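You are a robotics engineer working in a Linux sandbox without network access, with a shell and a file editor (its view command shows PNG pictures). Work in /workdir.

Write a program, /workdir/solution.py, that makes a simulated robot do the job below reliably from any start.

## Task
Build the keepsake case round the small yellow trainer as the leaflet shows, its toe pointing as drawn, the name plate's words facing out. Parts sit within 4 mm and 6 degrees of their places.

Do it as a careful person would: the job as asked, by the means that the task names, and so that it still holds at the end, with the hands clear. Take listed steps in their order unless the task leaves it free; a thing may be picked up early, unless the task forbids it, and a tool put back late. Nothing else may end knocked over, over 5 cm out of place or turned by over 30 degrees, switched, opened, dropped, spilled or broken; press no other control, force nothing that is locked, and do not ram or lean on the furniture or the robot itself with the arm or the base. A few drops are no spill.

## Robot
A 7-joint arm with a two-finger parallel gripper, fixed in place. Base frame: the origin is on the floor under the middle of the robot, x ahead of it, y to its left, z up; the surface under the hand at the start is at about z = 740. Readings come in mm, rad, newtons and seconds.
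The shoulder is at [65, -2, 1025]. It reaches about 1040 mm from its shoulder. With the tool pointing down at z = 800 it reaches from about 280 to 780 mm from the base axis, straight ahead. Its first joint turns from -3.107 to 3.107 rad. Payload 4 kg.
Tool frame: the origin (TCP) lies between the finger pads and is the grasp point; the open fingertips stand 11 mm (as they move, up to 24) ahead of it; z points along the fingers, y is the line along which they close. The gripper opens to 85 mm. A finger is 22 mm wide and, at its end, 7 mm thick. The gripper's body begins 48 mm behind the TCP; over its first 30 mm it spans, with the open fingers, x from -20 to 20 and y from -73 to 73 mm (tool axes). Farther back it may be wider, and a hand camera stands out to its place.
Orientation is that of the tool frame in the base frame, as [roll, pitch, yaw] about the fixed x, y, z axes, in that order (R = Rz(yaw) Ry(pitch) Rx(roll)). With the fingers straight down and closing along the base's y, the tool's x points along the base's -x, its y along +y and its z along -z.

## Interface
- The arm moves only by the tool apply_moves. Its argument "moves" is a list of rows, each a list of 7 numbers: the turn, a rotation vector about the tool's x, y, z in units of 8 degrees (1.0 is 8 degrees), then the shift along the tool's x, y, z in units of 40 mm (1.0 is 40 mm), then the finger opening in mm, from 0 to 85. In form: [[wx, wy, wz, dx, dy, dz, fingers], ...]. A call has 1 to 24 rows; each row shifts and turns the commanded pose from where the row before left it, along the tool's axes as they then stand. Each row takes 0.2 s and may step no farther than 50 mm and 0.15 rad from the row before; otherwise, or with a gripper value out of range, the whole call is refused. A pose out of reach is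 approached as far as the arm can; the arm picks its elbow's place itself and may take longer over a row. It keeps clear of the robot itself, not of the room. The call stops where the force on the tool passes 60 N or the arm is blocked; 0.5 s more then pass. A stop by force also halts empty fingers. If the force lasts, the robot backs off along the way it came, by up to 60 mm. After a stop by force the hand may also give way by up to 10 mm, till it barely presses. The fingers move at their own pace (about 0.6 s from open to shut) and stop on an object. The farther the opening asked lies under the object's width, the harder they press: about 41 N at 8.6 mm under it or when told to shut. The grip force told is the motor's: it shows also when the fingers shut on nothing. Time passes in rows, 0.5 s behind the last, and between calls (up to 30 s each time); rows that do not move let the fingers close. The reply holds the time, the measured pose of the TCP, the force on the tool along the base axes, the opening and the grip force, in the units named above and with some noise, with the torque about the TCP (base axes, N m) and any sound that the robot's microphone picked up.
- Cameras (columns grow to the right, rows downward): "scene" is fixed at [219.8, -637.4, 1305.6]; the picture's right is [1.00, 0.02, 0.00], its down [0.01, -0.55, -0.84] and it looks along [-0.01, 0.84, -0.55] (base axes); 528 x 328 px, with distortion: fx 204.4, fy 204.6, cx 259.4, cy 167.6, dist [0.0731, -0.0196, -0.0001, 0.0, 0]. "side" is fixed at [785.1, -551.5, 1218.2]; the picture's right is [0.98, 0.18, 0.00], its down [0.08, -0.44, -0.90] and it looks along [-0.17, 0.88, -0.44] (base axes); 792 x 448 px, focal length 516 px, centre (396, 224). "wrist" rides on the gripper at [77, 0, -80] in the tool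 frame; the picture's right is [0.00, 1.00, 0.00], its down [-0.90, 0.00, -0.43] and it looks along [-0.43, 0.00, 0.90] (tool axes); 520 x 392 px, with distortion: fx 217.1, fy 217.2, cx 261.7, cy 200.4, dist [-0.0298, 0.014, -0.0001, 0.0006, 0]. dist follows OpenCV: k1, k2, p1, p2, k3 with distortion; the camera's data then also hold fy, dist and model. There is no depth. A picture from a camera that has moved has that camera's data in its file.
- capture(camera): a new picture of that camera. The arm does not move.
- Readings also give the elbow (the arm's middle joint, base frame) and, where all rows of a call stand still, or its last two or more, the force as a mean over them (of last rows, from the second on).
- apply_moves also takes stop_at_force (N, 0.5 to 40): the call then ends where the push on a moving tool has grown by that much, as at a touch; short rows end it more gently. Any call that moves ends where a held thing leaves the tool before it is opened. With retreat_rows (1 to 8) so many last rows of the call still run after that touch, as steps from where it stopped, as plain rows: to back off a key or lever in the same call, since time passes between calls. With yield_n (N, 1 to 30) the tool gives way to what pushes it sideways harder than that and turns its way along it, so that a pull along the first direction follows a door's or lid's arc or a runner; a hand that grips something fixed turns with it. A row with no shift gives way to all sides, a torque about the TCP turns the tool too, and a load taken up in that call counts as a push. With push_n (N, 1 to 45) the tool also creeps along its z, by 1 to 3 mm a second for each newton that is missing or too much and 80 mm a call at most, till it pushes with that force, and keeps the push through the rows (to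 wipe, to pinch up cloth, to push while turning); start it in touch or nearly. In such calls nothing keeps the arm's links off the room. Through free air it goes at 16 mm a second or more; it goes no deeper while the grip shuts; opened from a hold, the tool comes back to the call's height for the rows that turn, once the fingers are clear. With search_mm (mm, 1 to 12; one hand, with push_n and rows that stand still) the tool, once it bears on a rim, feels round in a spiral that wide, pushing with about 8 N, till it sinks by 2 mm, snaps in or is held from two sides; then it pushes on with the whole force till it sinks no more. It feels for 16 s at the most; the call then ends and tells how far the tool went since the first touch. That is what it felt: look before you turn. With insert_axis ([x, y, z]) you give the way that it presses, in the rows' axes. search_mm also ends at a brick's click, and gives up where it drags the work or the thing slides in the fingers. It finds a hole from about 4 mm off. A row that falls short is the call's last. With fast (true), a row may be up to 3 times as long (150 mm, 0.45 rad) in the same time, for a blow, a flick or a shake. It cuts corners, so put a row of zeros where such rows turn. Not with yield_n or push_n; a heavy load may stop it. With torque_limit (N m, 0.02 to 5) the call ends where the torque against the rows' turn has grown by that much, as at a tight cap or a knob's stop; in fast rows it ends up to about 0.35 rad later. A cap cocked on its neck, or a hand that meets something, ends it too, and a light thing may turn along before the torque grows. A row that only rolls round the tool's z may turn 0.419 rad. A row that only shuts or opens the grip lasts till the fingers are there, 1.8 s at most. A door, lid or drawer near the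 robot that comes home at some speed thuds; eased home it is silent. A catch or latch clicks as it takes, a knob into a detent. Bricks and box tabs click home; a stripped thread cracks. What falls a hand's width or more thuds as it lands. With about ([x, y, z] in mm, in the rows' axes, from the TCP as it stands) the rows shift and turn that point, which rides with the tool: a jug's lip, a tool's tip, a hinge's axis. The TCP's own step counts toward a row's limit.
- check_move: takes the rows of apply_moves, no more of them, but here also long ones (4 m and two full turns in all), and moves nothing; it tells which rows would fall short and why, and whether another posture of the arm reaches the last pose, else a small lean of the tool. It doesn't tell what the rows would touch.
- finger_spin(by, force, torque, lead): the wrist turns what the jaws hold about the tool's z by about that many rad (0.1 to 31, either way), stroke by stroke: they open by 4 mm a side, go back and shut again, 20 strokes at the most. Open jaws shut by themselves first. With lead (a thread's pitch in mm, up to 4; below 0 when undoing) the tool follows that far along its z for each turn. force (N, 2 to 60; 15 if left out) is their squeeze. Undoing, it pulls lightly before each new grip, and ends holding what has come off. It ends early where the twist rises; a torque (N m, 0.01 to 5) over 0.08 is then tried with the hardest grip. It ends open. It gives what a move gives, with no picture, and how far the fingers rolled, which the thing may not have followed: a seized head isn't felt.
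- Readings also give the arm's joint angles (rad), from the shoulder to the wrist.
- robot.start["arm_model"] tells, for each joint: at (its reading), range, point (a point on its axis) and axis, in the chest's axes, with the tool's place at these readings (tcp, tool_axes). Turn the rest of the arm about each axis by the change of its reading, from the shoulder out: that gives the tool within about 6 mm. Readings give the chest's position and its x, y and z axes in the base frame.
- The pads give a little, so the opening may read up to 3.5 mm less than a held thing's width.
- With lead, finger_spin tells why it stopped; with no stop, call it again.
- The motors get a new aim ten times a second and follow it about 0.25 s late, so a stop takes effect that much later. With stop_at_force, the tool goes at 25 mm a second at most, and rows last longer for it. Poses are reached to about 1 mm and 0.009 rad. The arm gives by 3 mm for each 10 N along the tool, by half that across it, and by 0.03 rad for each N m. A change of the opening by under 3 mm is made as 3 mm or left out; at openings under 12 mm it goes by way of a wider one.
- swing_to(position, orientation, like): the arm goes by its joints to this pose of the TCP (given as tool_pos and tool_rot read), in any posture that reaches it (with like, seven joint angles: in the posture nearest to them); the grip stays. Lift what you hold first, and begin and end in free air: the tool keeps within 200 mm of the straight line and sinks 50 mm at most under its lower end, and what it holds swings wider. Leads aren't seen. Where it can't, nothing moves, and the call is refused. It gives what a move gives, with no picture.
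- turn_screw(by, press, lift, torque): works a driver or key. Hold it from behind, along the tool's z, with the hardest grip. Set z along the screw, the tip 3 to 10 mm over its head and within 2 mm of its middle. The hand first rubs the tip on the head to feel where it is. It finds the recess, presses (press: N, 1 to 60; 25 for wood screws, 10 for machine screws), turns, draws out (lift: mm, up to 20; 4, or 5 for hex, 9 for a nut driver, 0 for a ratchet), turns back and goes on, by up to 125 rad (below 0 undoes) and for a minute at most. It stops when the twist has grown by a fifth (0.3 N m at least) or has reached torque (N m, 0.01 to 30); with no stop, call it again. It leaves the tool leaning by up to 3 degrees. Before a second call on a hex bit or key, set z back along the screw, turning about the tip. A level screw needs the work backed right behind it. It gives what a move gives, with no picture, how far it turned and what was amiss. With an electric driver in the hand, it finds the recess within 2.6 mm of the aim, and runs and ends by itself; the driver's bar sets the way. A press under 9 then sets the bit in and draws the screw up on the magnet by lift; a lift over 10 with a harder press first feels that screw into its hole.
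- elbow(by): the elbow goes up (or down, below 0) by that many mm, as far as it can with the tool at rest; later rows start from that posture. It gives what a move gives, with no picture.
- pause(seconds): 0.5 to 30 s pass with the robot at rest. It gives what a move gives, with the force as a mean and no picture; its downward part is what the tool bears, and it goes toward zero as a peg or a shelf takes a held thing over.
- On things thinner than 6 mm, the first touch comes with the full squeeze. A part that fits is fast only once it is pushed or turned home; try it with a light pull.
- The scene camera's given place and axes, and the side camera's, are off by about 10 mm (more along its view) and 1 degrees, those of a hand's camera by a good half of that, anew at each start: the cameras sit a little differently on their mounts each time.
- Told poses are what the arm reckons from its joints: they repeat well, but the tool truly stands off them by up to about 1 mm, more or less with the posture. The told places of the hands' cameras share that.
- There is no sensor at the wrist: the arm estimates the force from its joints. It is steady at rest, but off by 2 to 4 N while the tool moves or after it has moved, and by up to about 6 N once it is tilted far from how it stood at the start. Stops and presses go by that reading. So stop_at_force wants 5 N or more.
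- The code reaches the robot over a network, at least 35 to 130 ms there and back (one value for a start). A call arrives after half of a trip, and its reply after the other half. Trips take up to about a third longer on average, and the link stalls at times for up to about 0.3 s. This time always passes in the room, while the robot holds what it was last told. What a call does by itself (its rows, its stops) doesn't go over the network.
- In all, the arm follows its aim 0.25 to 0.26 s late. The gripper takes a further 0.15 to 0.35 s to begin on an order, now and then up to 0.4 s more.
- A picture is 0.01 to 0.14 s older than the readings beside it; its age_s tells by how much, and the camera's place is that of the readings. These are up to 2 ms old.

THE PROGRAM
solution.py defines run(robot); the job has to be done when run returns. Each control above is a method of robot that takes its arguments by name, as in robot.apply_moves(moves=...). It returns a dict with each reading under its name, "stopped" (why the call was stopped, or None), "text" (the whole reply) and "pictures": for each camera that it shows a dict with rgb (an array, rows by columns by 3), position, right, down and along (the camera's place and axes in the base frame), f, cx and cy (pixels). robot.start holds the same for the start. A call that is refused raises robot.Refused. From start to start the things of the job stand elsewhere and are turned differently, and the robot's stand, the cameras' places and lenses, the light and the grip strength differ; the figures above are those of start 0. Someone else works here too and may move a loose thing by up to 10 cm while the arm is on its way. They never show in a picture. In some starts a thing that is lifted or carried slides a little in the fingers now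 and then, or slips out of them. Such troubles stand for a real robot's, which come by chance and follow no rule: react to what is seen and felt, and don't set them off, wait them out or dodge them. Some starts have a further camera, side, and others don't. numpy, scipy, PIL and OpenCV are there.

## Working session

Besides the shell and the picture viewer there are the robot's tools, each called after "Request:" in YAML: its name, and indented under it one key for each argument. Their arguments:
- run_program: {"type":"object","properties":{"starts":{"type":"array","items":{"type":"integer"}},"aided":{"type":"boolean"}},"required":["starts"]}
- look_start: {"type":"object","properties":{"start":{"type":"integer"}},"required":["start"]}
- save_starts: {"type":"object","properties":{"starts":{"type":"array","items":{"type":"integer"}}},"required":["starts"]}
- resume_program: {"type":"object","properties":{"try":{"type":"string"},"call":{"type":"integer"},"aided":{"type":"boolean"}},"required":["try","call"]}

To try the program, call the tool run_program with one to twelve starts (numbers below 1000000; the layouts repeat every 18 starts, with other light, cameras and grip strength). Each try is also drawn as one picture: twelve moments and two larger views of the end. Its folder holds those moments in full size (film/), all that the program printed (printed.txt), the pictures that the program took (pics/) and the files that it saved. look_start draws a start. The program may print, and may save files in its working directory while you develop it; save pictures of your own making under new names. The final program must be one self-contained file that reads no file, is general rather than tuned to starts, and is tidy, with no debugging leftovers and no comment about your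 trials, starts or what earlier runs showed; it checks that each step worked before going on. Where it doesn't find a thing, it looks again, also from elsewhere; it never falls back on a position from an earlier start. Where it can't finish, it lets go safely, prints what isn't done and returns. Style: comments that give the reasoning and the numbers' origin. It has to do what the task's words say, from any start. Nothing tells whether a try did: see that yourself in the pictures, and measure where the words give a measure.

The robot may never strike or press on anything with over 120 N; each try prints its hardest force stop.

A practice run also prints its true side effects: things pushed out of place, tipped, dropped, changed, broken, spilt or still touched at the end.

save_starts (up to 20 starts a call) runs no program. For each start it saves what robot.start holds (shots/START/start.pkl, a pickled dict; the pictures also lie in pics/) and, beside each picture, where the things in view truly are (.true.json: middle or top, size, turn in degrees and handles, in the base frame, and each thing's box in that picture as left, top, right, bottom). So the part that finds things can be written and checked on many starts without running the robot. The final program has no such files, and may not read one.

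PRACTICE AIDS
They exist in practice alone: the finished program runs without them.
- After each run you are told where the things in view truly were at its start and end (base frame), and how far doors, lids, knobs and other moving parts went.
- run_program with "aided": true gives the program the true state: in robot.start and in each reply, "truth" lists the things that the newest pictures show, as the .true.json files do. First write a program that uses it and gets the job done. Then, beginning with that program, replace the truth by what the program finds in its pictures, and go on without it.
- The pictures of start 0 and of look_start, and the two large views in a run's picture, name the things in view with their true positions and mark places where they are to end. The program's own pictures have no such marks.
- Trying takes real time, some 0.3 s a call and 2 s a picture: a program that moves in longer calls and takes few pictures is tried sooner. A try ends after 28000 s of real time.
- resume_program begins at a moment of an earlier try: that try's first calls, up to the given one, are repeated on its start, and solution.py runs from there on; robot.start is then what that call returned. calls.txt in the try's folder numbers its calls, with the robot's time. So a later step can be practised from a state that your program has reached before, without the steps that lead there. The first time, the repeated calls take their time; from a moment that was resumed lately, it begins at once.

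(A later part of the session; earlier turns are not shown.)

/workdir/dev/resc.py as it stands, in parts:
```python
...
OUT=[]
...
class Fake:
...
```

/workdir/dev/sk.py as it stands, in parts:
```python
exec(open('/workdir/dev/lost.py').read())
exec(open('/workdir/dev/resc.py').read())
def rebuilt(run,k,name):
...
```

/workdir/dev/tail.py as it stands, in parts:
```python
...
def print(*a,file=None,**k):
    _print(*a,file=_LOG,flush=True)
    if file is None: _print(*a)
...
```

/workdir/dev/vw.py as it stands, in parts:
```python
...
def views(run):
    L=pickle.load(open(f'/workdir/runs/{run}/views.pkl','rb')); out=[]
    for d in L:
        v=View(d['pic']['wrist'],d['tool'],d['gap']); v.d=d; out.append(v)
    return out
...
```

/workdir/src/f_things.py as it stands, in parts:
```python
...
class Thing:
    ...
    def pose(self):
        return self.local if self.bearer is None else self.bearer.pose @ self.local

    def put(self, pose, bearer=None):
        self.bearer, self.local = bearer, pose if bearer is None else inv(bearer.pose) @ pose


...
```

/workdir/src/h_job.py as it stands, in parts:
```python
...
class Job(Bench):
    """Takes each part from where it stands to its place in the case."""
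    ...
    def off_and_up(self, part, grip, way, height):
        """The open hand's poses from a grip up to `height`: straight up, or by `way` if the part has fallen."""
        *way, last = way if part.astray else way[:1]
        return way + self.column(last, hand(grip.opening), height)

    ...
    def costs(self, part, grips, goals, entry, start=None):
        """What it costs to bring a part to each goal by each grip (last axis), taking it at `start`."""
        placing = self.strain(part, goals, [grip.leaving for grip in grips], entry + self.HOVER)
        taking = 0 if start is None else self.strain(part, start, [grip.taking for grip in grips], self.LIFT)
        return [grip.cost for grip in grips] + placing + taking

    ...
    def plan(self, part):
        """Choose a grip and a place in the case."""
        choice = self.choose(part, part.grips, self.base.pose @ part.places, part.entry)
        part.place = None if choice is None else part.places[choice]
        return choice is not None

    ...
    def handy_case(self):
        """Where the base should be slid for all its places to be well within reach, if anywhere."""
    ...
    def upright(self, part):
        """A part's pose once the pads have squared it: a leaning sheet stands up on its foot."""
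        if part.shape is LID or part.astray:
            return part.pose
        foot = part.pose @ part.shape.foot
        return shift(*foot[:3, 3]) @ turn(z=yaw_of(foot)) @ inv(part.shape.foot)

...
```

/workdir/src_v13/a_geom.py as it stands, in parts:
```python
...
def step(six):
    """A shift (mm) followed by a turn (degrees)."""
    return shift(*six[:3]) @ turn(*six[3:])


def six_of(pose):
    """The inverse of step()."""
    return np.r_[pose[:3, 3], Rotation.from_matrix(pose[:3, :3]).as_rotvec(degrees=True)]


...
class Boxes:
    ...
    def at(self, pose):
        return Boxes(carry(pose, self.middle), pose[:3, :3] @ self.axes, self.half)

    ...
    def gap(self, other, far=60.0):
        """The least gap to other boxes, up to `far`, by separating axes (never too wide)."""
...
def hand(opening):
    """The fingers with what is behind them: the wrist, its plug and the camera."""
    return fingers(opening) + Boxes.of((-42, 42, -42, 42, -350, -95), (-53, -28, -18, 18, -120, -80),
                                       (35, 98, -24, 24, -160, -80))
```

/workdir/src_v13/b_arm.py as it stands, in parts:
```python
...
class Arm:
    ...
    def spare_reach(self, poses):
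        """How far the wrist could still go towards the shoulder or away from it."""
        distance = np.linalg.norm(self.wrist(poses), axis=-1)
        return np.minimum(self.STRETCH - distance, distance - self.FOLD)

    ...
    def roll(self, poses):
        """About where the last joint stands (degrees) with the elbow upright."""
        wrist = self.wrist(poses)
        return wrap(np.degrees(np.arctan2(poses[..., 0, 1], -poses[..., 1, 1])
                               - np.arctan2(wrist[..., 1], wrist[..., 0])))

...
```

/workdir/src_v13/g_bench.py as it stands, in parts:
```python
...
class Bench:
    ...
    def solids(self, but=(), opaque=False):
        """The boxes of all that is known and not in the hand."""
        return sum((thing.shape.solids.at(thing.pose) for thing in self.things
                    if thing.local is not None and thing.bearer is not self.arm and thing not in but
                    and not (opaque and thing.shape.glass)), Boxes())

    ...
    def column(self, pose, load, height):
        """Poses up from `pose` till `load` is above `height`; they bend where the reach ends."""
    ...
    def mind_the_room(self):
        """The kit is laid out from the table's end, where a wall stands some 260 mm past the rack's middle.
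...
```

```bash
cd /workdir; cat dev/vw.py | head -60; cat dev/resc.py | head -50; cat src/f_zlost.py
```

```text
exec(open('/workdir/dev/off.py').read())
import re
_t=open('/workdir/dev/tail.py').read()
exec(_t[_t.index('_NAMES'):_t.index('_LOG=')])
def views(run):
    L=pickle.load(open(f'/workdir/runs/{run}/views.pkl','rb')); out=[]
    for d in L:
        v=View(d['pic']['wrist'],d['tool'],d['gap']); v.d=d; out.append(v)
    return out
def lines(run):
    f=f'/workdir/runs/{run}/log.txt'
    if not os.path.exists(f): f=f'/workdir/runs/{run}/printed.txt'
    out=[]
    for l in open(f):
        m=re.match(r'\s*([\d.]+) v(\d+) ([^:]+): (.*)',l)
        if m: out.append((int(m[2]),m[3],m[4]))
    return out
def find(run,tag,name): return [k for k,t,r in lines(run) if t==tag and r.startswith(name)]
def terr(v,name,pose):
    L=[t for t in v.d['truth'] or [] if t['name']==_NAMES[name]]
    if not L: return np.full(5,np.nan)
    c=carry(pose,_CENTRE[name]); t=min(L,key=lambda t:np.linalg.norm(c-t['centre']))
    per=90 if 'post' in name or name in('rack','board') else 180
    return np.r_[(t['centre']-c)@pose[:3,:3],(t['yaw']-yaw_of(pose)+per/2)%per-per/2,t['tilt']]
SH={t.name:t.shape for g in kit() for t in g}
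def others(v,name):
    h=v.d['held'] and v.d['held'][0]
    return sum((SH[n].solids.at(p) for n,p in v.d['things'].items() if n not in(name,h) and not SH[n].glass),Boxes())
exec(open('/workdir/dev/vw.py').read())
OUT=[]
def note(*a): OUT.append(a)
class Fake:
    def __init__(s,k): s.start=pickle.load(open(f'/workdir/shots/{k%18}/start.pkl','rb'))
def scene(k,T,name,pose):
    j=Job(Fake(k))
    for t in j.things:
        if t.name in T: t.put(T[t.name])
    for p in j.parts:
        if p.name==name: break
        p.put(j.base.pose@p.places[0],j.base)
    for p in j.parts[j.parts.index(p)+1:]:
        if p.holder: p.put(p.holder.pose@p.home,p.holder)
    part=next(p for p in j.parts if p.name==name); part.put(pose); part.astray=True
    part.put(Ground(j.solids([part]),pose[:3,3]).snapped(part.shape,pose))
    return j,part
def fallen(pat='.'):
    for n in sorted(f[-7:-4] for f in glob.glob('/workdir/dev/F0*.pkl')):
        F=pickle.load(open('/workdir/dev/F%s.pkl'%n,'rb')); P=pickle.load(open('/workdir/dev/P%s.pkl'%n,'rb'))
        for (r,name),p in F.items():
            if re.search(pat,r+' '+name) and name!='trainer': yield r,name,*scene(int(r[9:]),P[r,name][2],name,p)
LIM=np.array([3.054,2.199,3.054,2.53,3.054,2.042,3.054])
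def ik(j,pose):
    q=j.arm.posture(pose); e=np.abs(six_of(inv(pose)@j.arm.forward(q)[0])).max()
    return '%s%s'%(np.round(q[[3,4,5,6]],1),' BAD %.0f'%e if e>3 or (np.abs(q)>LIM).any() else '')


# --------------------------------------------------------------------------- finding what has fallen

def tinted(colour, panes):
    """A colour as it shows through a number of panes, each of which pulls it towards blue-green."""
    return (-0.14, 0.06) + 0.68 ** panes * (np.array(colour) - (-0.14, 0.06))


class Clues:
    """Where a view shows colours that the known things don't account for.

    `known` are (boxes, their materials). For each material that is `wanted`, `odds` tells pixel by
    pixel how much better it fits there than what is known, as a logarithm.
    """

    def __init__(self, view, mount, cast, known, wanted):
        self.view, self.mount, self.eye = view, mount, view.eye(mount)
        rays, size = view.rays(mount)[::2, ::2], view.rgb.shape[1::-1]
        depths = {}
        for boxes, names in known + [(view.in_front, 'mixed')]:
            depth = boxes.depth(self.eye, rays.reshape(-1, 3), slack=-7 * (names == 'mixed'))
            depth = cv2.resize(depth.reshape(rays.shape[:2]), size, interpolation=cv2.INTER_NEAREST)
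            depths[names] = np.minimum(depths.get(names, np.inf), depth)
        glass = depths.pop('glass', np.inf)
        self.depth = np.min(list(depths.values()), axis=0)
        seen = np.minimum(cv2.GaussianBlur(chroma(view), (0, 0), 0.8) - cast, (1.0, 0.75))

        def around(mask):
            return cv2.dilate(mask.astype(np.uint8), np.ones((5, 5))) > 0

        def like(one, two):
            """From 0 to 1, for a range of colours. Strong ones vary more, the second ratio twice as much."""
            spread = (0.012 + 0.06 * np.linalg.norm(two)) * np.array([1, 2])
            off, way = (seen - one) / spread, (two - one) / spread + 1e-6
            return np.exp(-0.5 * ((off - np.clip(off @ way / (way @ way), 0, 1)[..., None] * way) ** 2).sum(2))

        glazed, bare = around(glass < self.depth), around(glass >= self.depth)

        def shows(name, panes=0):
            """Whether a material shows, through the known panes and `panes` more."""
            colour = np.array(MATERIALS[name])
            plain = like(tinted(colour, 0.6), tinted(colour, 1.6)) if panes else like(0.75 * colour, 1.2 * colour)
            through = like(tinted(colour, 1.5 * panes), tinted(colour, 1.4 + 1.5 * panes))
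            return np.maximum(bare * plain, glazed * through)

        zones = {name: np.any([around(depth == self.depth) for names, depth in depths.items() if name in names], axis=0)
                 for name in MATERIALS if any(name in names for names in depths)}
        usual = np.max([zone * shows(name) for name, zone in zones.items()], axis=0).clip(0.15)
        odds = [np.max([zone * shows(name, 1) for name, zone in zones.items()], axis=0) if sought == 'glass'
                else shows(sought) for sought in wanted]
        # A pane may mirror anything, so any strange colour is as likely with it as without.
        least = 0.2 if wanted == ['glass'] else 0.05
        self.odds = np.log((least + np.array(odds)) / (0.05 + usual)).astype(np.float32)
        # What the known panes mirror may hide a dark thing behind them.
        self.odds[:, glazed] = np.maximum(self.odds, 0.2 * self.odds)[:, glazed]
        # Nothing is gained on things of many colours. Glass isn't told from the blend along a rim.
        mixed = around(depths['mixed'] == self.depth)
        self.odds[:, mixed] = self.odds[:, mixed].clip(max=0)
        if wanted == ['glass']:
            self.odds[:, mixed | (sum(around(depth == self.depth) for depth in depths.values()) > 1)] = 0
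        self.odds[:, view.image.mean(2) < 14] = 0

    def softened(self, width, strict):
        """A copy in which the odds are a mean over `width` mm at the table, those below 0 scaled by `strict`."""
        clues = copy.copy(self)
        pixels = 0.4 * width * self.view.focal[0] / (self.eye[2] - TABLE)
        clues.odds = np.array([cv2.GaussianBlur(np.maximum(odds, strict * odds), (0, 0), pixels) for odds in self.odds])
        return clues

    def score(self, points, normals, kinds):
        """The odds summed over the pixels that a skin covers; a normal is as long as its patch is large."""
        sight = self.eye - points
        distance = np.linalg.norm(sight, axis=-1)
        area = np.maximum((normals * sight).sum(-1), 0) / distance ** 3
        pixels = np.round(self.view.pixels(points, self.mount)).astype(int)
        column, row = np.moveaxis(np.clip(pixels, 0, np.array(self.depth.shape[::-1]) - 1), -1, 0)
        shown = (pixels[..., 0] == column) & (pixels[..., 1] == row) & (distance < self.depth[row, column] + 2)
        return (area * shown * self.odds[kinds, row, column]).sum(-1) * self.view.focal.prod()


def skin(solids, pitch):
    """Points on the faces of boxes, about `pitch` apart, and normals as long as their share of the area."""
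    points, normals = [], []
    for middle, axes, half in zip(solids.middle, solids.axes, solids.half):
        counts = np.ceil(2 * half / pitch).astype(int)
        for way, side in itertools.product(range(3), (-1, 1)):
            ticks = [[side] if k == way else (2 * np.arange(n) + 1) / n - 1 for k, n in enumerate(counts)]
            face = np.stack(np.meshgrid(*ticks), -1).reshape(-1, 3) * half @ axes.T + middle
            points.append(face)
            normals.append(np.tile(side * axes[:, way] * 4 * half.prod() / half[way] / len(face), (len(face), 1)))
    return np.concatenate(points), np.concatenate(normals)


class Cover:
    """Rates poses of a shape by how well it covers the clues, and by whether it could lie so.

    The shape is taken as points, `fine` of them along its diagonal. While a pose is still far off,
    what speaks against it counts only by the share `strict`.
    """

    def __init__(self, shape, clues, ground, fine, strict=1.0):
        self.size = np.linalg.norm(np.ptp(shape.edges.reshape(-1, 3), axis=0))
        points, normals = skin(shape.solids, self.size / fine)
        outer = ~shape.solids.contain(points + 0.5 * normals / np.linalg.norm(normals, axis=1)[:, None])
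        self.points, self.normals = points[outer], normals[outer]
        self.kinds = shape.paint(self.points, self.normals) if shape.paint else np.zeros(outer.sum(), int)
        self.normals[self.kinds < 0] = 0
        self.clues, self.ground = [clue.softened(self.size / fine, strict) for clue in clues], ground
        # What a perfect match would score, were the odds 1.
        self.worth = np.linalg.norm(self.normals, axis=1).sum() / 4 * sum(
            (clue.view.focal[0] / (clue.eye[2] - TABLE)) ** 2 for clue in clues)

    def spots(self, poses):
        return spread_over(poses, self.points)

    def __call__(self, poses):
        spots, normals = self.spots(poses), self.normals @ poses[:, :3, :3].transpose(0, 2, 1)
        score = sum(clue.score(spots, normals, self.kinds) for clue in self.clues) / self.worth
        room = self.ground.room(spots)
        # It neither floats nor sinks in, and it rather lies low.
        return (score - 0.004 * np.maximum(room.min(1) - 2, 0) - 0.1 * np.clip(-room - 1, 0, 10).mean(1)
                - 0.001 * (spots[..., 2].mean(1) - TABLE))


class Ground:
    """The height of what is known, in cells of 2 mm round a point."""

    def __init__(self, solids, middle, radius=500):
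        self.corner, self.heights = middle[:2] - radius, np.full((radius, radius), TABLE, np.float32)
        points = skin(solids, 1.5)[0]
        np.maximum.at(self.heights, self.cells(points), points[:, 2])

    def cells(self, points):
        cells = np.clip((points[..., :2] - self.corner) / 2, 0, len(self.heights) - 1).astype(int)
        return cells[..., 0], cells[..., 1]

    def room(self, points):
        return points[..., 2] - self.heights[self.cells(points)]

    def snapped(self, shape, pose):
        """What is nearly square on level ground is exactly so; the pictures tell that to only some 6 mm."""
        flat, points = shape.squared(pose), skin(shape.solids, 8)[0]
        spots = carry(flat, points)
        room = self.room(spots[spots[:, 2] < spots[:, 2].min() + 0.3])
        flat = shift(z=-room.min()) @ flat
        return flat if np.ptp(room) < 0.5 and np.abs(carry(flat, points) - carry(pose, points)).max() < 7 else pose

    def level_spots(self, shape, way, frames, uneven):
        """Poses, turned by `way` and any yaw, in which a shape rests with room round it.

        The ground under it may be `uneven` by that much; it is then set down on the highest point.
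        """
        # The table's edges aren't known, but between the things that stand on it there is table.
        firm = cv2.fillConvexPoly(np.zeros(self.heights.shape, np.uint8), cv2.convexHull(
            np.argwhere(self.heights.T > TABLE).astype(np.int32)), 1) > 0
        firm = minimum_filter(firm, 9) & (maximum_filter(self.heights, 9) - minimum_filter(self.heights, 9) < uneven)
        start = way @ inv(shape.middle)
        start = shift(z=-shape.solids.at(start).heights[0]) @ start
        points = carry(start, skin(shape.solids, 12)[0])
        grid = [shift(x, y) for x in range(-180, 181, 36) for y in range(-180, 181, 18)]
        poses = (np.array(frames)[:, None, None] @ np.array(grid)[:, None]
                 @ [turn(z=yaw) for yaw in range(0, 360, 20)]).reshape(-1, 4, 4)
        feet = self.cells(spread_over(poses, points[points[:, 2] < 0.3]))
        poses[:, 2, 3] = self.heights[feet].max(1)
        level = np.ptp(self.heights[feet], axis=1) < uneven
        poses = poses[firm[feet].all(1) & level & (poses[:, 2, 3] < FLOOR + 2)]
        spots = spread_over(poses, points)
        beside = maximum_filter(self.heights, 21)[self.cells(spots)].max(1)
        return poses[(self.room(spots).min(1) > -0.5) & (beside < poses[:, 2, 3] + 25)] @ start


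def likely_poses(shape, clues, ground, middle, radius, guesses=()):
    """The poses, lying any way, in which a shape best covers the clues; the best comes first.

    Thousands of random poses climb uphill in ever smaller steps, and the worse ones drop out.
    """
    random = np.random.default_rng(0)
    cover = Cover(shape, clues, ground, 7, 0.3)
    places = np.r_[middle[:2], TABLE] + random.uniform((-radius, -radius, 0), (radius, radius, 150), (200000, 3))
    promise = sum(np.max([clue.score(places[:, None], (clue.eye - places)[:, None], kind)
                          for kind in range(len(clue.odds))], axis=0) for clue in cover.clues)
    poses = np.tile(np.eye(4), (4000, 1, 1))
    poses[:, :3, 3] = places[np.argsort(-promise)[:8000:2]]
    poses[:, :3, :3] = Rotation.random(len(poses), random).as_matrix()
    # Half of them start square to the table, as things mostly lie.
    poses[::2, :3, :3] = (Rotation.from_euler('z', random.uniform(0, 7, (2000, 1))).as_matrix()
                          @ SQUARE_TURNS[random.integers(24, size=2000), :3, :3])
    poses = poses @ inv(shape.middle)
    poses[:, 2, 3] -= ground.room(cover.spots(poses)).min(1).clip(0)
    for keep, rounds, fine, strict in ((800, 20, 7, 0.2), (200, 50, 10, 0.5), (40, 150, 20, 1.0)):
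        cover = Cover(shape, clues, ground, fine, strict)
        scores = cover(poses)
        poses = np.array([*poses[np.argsort(-scores)[:keep]], *guesses])
        scores, count = cover(poses), len(poses)
        for _ in range(rounds):
            # A step moves some of the freedoms, by little or much; now and then it turns the shape over.
            steps = random.normal(size=(count, 6)) * (random.random((count, 6)) < 0.5)
            steps *= random.lognormal(size=(count, 1))
            moves = np.tile(np.eye(4), (count, 1, 1))
            moves[:, :3, 3] = steps[:, :3] * cover.size / fine / 5
            moves[:, :3, :3] = Rotation.from_rotvec(steps[:, 3:] / fine).as_matrix()
            over = random.random(count) < 0.15
            moves[over] = SQUARE_TURNS[random.integers(24, size=over.sum())]
            moved = shape.turned(poses, moves)
            tried = cover(moved)
            poses[tried > scores], scores = moved[tried > scores], np.maximum(tried, scores)
    return poses[np.argsort(-scores)], cover


SQUARE_TURNS = np.array([turn(*vector) for vector in Rotation.create_group('O').as_rotvec(degrees=True)])


def best_fit(shape, poses, cover, views, mount, others):
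    """Refine the best few of `poses` by their edges, each also in the ways round that look alike."""
    starts = []
    corners = shape.solids.half[0] * list(itertools.product((-1, 1), repeat=3))
    for pose in poses:
        spots = carry(pose @ shape.middle, corners)
        apart = [np.linalg.norm(spots[:, None] - other, axis=2).min(1).max() for _, other in starts]
        if len(starts) < 4 and min(apart, default=np.inf) > 5:
            starts.append((pose, spots))
    if shape.glass:
        views = [view.keen() for view in views]

    def refined(pose, spread=(4, 4, 4, 6, 6, 6), **options):
        fit = Fit(shape.edges, shape.solids, pose, others, views, mount, pose @ shape.middle, spread, **options)
        fit.colours = cover(fit.pose[None])[0]
        return fit

    def merit(fit):
        return fit.support + 0.5 * fit.colours / max(cover(poses[:1])[0], 0.25)

    best = max((refined(pose, reaches=reaches) for pose, _ in starts
                for reaches in ((9, 6, 4, 3, 2, 1.5), (3, 3, 2, 1.5))), key=merit).pose
    twins = [way for way in SQUARE_TURNS if np.abs(np.abs(way[:3, :3]) @ corners[-1] - corners[-1]).max() < 6]
    if shape is LID:   # which looks much the same both ways up, but can't lie flat on its handle
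        twins = [way for way in twins if tilt_of(best @ way) < 90]
    # Edges that run side by side may have caught it askew, so it is also tried square to the table.
    square = [refined(shape.turned(shape.squared(best), way), (4, 4, 4, 1, 1, 1), hunt=2.5).pose for way in twins]
    return max((refined(pose) for pose in square + [shape.turned(best, way) for way in twins]), key=merit)


def by_its_grooves(pose, views, mount, others):
    """A post's pose, turned so that the two faces with dark middle stripes are its +x and +y."""
    ways, stripes = [pose @ turn(z=90 * k) for k in range(4)], []
    for way in ways:
        face, seen = carry(way, [[(9, y, z) for y in np.arange(-6.5, 7)] for z in range(-90, -14, 5)]), []
        for view in views:
            eye = carry(inv(way), view.eye(mount))
            shown = view.shows(face[:, 7], mount) & ~others.hide(view.eye(mount), face[:, 7])
            if eye[0] - 9 > max(0.6 * abs(eye[1]), 0.2 * abs(eye[2] + 50)) and shown.sum() > 4:
                light = np.log(np.median(sample(view.image, view.pixels(face[shown], mount)).sum(2), axis=0) + 20)
                seen.append(min(light[:4].max(), light[-4:].max()) - light[4:-4].min())
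        stripes.append(max(seen, default=0.5))   # a groove makes about 1, a plain face 0
    note('grooves', np.array(stripes))
    return ways[np.argmax(stripes + np.roll(stripes, -1))]
```

```bash
cd /workdir; cat > /tmp/a2.py <<'E'
exec(open('/workdir/dev/resc.py').read())
V=views('043_start2'); T=V[21].d['things']
j=Job(Fake(2))
for t in j.things: t.put(T[t.name])
for p in j.parts[:2]: p.put(j.base.pose@p.places[0],j.base)
for p in j.parts[2:]:
    if p.holder: p.put(p.holder.pose@p.home,p.holder)
j.mind_the_room(); j.slid=step([-6.08,1.81,0,0,0,10.84])
for p in j.parts[2:]:
    c=j.costs(p,p.grips,j.base.pose@np.array(p.places),p.entry,p.pose); print(p.name,c.min(), np.isfinite(c).sum(), j.plan(p), OUT[-1][2:5])
p=j.parts[2]; c=j.costs(p,p.grips,j.base.pose@np.array(p.places),p.entry,p.pose)[0]
S=j.solids([p])+j.TOP
for g,x in zip(p.grips,c):
    if x<np.inf:
        goal=j.base.pose@p.places[0]
        print(six_of(g.pose).round(),round(x,1),'take room',min(hand(g.opening).at(q).gap(S) for q in j.off_and_up(p,g,j.upright(p)@g.taking,j.safe)),'place',min(hand(g.opening).at(q).gap(S) for q in j.column(goal@g.pose,hand(g.opening),j.safe)), j.arm.roll(goal@g.pose), j.arm.roll(p.pose@g.pose), j.arm.spare_reach(goal@g.pose))
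        print('   ',{t.name:round(hand(g.opening).at(goal@g.pose).gap(t.shape.solids.at(t.pose))) for t in j.things})
print(j.handy_case())
print(six_of(j.base.pose),six_of(j.leaflet.pose))
E
python3 /tmp/a2.py; grep -H -E "handy|slid:" runs/*start{2,20,38,56,74,110}/log.txt | cut -c1-120; grep -H "plan: right post" runs/*start{2,20,38,56,74,110}/log.txt | cut -c1-150 | head -20
```

```text
right post inf 0 False (inf, 16, 1)
trainer 2.0389529881802777 5 True (4.1, 5, 1)
left pane 0.1944908806526007 34 True (1.0, 21, 2)
right pane 3.276882440137893 9 True (4.7, 15, 2)
long pane 1.174573755706738 27 True (2.0, 29, 2)
name plate 0.8828300728125004 30 True (5.9, 22, 1)
lid 3.648292125429093 3 True (4.4, 3, 2)
None
[575.77 337.51 760.     0.     0.    66.63] [693.96 466.28 740.     0.     0.   -45.  ]
runs/015_start2/log.txt: 124.2 v11 handy: [-38.78  16.14   0.     0.     0.     8.  ]
runs/043_start2/log.txt: 130.8 v12 handy: [-5.54  2.3   0.    0.    0.   12.  ]
runs/043_start2/log.txt: 163.8 v15 slid: [-6.08  1.81  0.    0.    0.   10.84]
runs/014_start20/log.txt: 120.1 v11 handy: [-38.79  16.1    0.     0.     0.     8.  ]
runs/015_start20/log.txt: 136.8 v11 handy: [-38.79  16.11   0.     0.     0.     8.  ]
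runs/020_start20/log.txt: 126.6 v11 handy: [-38.8   16.09   0.     0.     0.     8.  ]
runs/025_start20/log.txt: 129.1 v12 handy: [-44.32  18.44   0.     0.     0.     0.  ]
runs/025_start20/log.txt: 163.0 v15 slid: [-42.79  17.82   0.     0.     0.     0.55]
runs/025_start20/log.txt: 163.0 v15 handy: [ -0.37 -16.15   0.     0.     0.    20.  ]
runs/025_start20/log.txt: 197.7 v18 slid: [-44.66   1.62   0.     0.     0.    19.34]
runs/016_start38/log.txt: 149.8 v14 handy: [-38.8   16.08   0.     0.     0.     8.  ]
runs/022_start56/log.txt: 124.7 v11 handy: [-44.3   18.48   0.     0.     0.     0.  ]
runs/024_start74/log.txt: 131.9 v12 handy: [-44.32  18.44   0.     0.     0.    -0.  ]
runs/024_start74/log.txt: 165.6 v15 slid: [-42.75  18.68   0.     0.     0.     0.67]
runs/024_start74/log.txt: 165.6 v15 handy: [ -0.38 -16.15   0.     0.     0.    16.  ]
runs/024_start74/log.txt: 199.2 v18 slid: [-45.08   2.79   0.     0.     0.    15.39]
runs/034_start110/log.txt: 138.6 v12 handy: [-44.31  18.45   0.     0.     0.    -0.  ]
runs/034_start110/log.txt: 174.2 v15 slid: [-42.76  17.98   0.     0.     0.     0.53]
runs/034_start110/log.txt: 174.2 v15 handy: [ -0.34 -16.15   0.     0.     0.    20.  ]
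runs/034_start110/log.txt: 210.4 v18 slid: [-44.97   1.21   0.     0.     0.    18.95]
runs/015_start2/log.txt: 206.1 v18 plan: right post 4.0 [  2.16   0.    -9.77 179.32  -0.   -15.69]
runs/015_start2/log.txt: 223.3 v20 plan: right post 2.4 [  2.16   0.    -9.77 179.32  -0.   -15.69]
runs/043_start2/log.txt: 230.2 v21 plan: right post inf 16 1 None
runs/043_start2/log.txt: 233.3 v22 plan: right post inf 16 1 None
runs/043_start2/log.txt: 236.6 v23 plan: right post inf 16 1 None
runs/043_start2/log.txt: 239.6 v24 plan: right post inf 16 1 None
runs/043_start2/log.txt: 242.8 v25 plan: right post inf 16 1 None
runs/043_start2/log.txt: 246.1 v26 plan: right post inf 16 1 None
runs/043_start2/log.txt: 249.1 v27 plan: right post inf 16 1 None
runs/014_start20/log.txt: 200.6 v18 plan: right post 3.6 [  2.16   0.    -9.77 179.32  -0.   -15.69]
runs/014_start20/log.txt: 218.3 v20 plan: right post 2.2 [  2.16   0.    -9.77 179.32  -0.   -15.69]
runs/014_start20/log.txt: 221.0 v20 plan: right post 2.2 [  2.16   0.    -9.77 179.32  -0.   -15.69]
runs/014_start20/log.txt: 243.7 v21 plan: right post 3.8 [  2.16   0.    -9.77 179.32  -0.   -15.69]
runs/014_start20/log.txt: 261.1 v23 plan: right post 2.2 [  2.16   0.    -9.77 179.32  -0.   -15.69]
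runs/014_start20/log.txt: 263.8 v23 plan: right post 2.2 [  2.16   0.    -9.77 179.32  -0.   -15.69]
runs/014_start20/log.txt: 286.4 v24 plan: right post 3.9 [  2.16   0.    -9.77 179.32  -0.   -15.69]
runs/014_start20/log.txt: 304.0 v26 plan: right post 2.2 [  2.16   0.    -9.77 179.32  -0.   -15.69]
runs/014_start20/log.txt: 306.6 v26 plan: right post 2.2 [  2.16   0.    -9.77 179.32  -0.   -15.69]
runs/015_start20/log.txt: 218.7 v18 plan: right post 4.1 [  2.16   0.    -9.77 179.32  -0.   -15.69]
runs/015_start20/log.txt: 236.1 v20 plan: right post 2.5 [  2.16   0.    -9.77 179.32  -0.   -15.69]
```

```bash
cd /workdir; ls; wc -l src/*.py; ls dev | head -100; cat dev/final.sh
```

```text
__pycache__
dev
pics
runs
shots
solution.py
src
src_v1
src_v10
src_v11
src_v12
src_v13
src_v2
src_v3
src_v4
src_v5
src_v6
src_v7
src_v8
src_v9
start0
summary.txt
   170 src/a_geom.py
   182 src/b_arm.py
    70 src/c_see.py
    80 src/d_search.py
   135 src/e_fit.py
   390 src/f_things.py
   257 src/f_zlost.py
   354 src/g_bench.py
   555 src/h_job.py
  2193 total
038_start129.pkl
F018.pkl
F020.pkl
F024.pkl
Ms.pkl
Ms2.pkl
P018.pkl
P020.pkl
P024.pkl
cal0.py
cal1.py
d.py
drop.py
ed.py
exp_129.py
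exp_build.py
exp_drop.py
exp_mech.py
exp_pane.py
exp_raise.py
exp_rec.py
exp_res.py
exp_step.py
exp_tq.py
felt.py
final.sh
final_028.py
final_035.py
final_038.py
lg.sh
load5.py
lost.py
m1.pkl
mk.sh
mkr.sh
mkx.sh
mont.py
motion.py
off.py
plan.py
r.py
reg.py
resc.py
rp.py
sheet.py
shoe3d.py
shoeC.pkl
sk.py
slides.py
t.py
tail.py
top.py
vis0.py
vw.py
why.py
#!/bin/bash
cd /workdir; cat src/[a-z]_*.py | grep -vE '^\s*note\(' > solution.py; python3 -m py_compile solution.py && wc -l solution.py; grep -n 'note(' solution.py; awk 'length>120{print FILENAME": "FNR": "length}' solution.py
```

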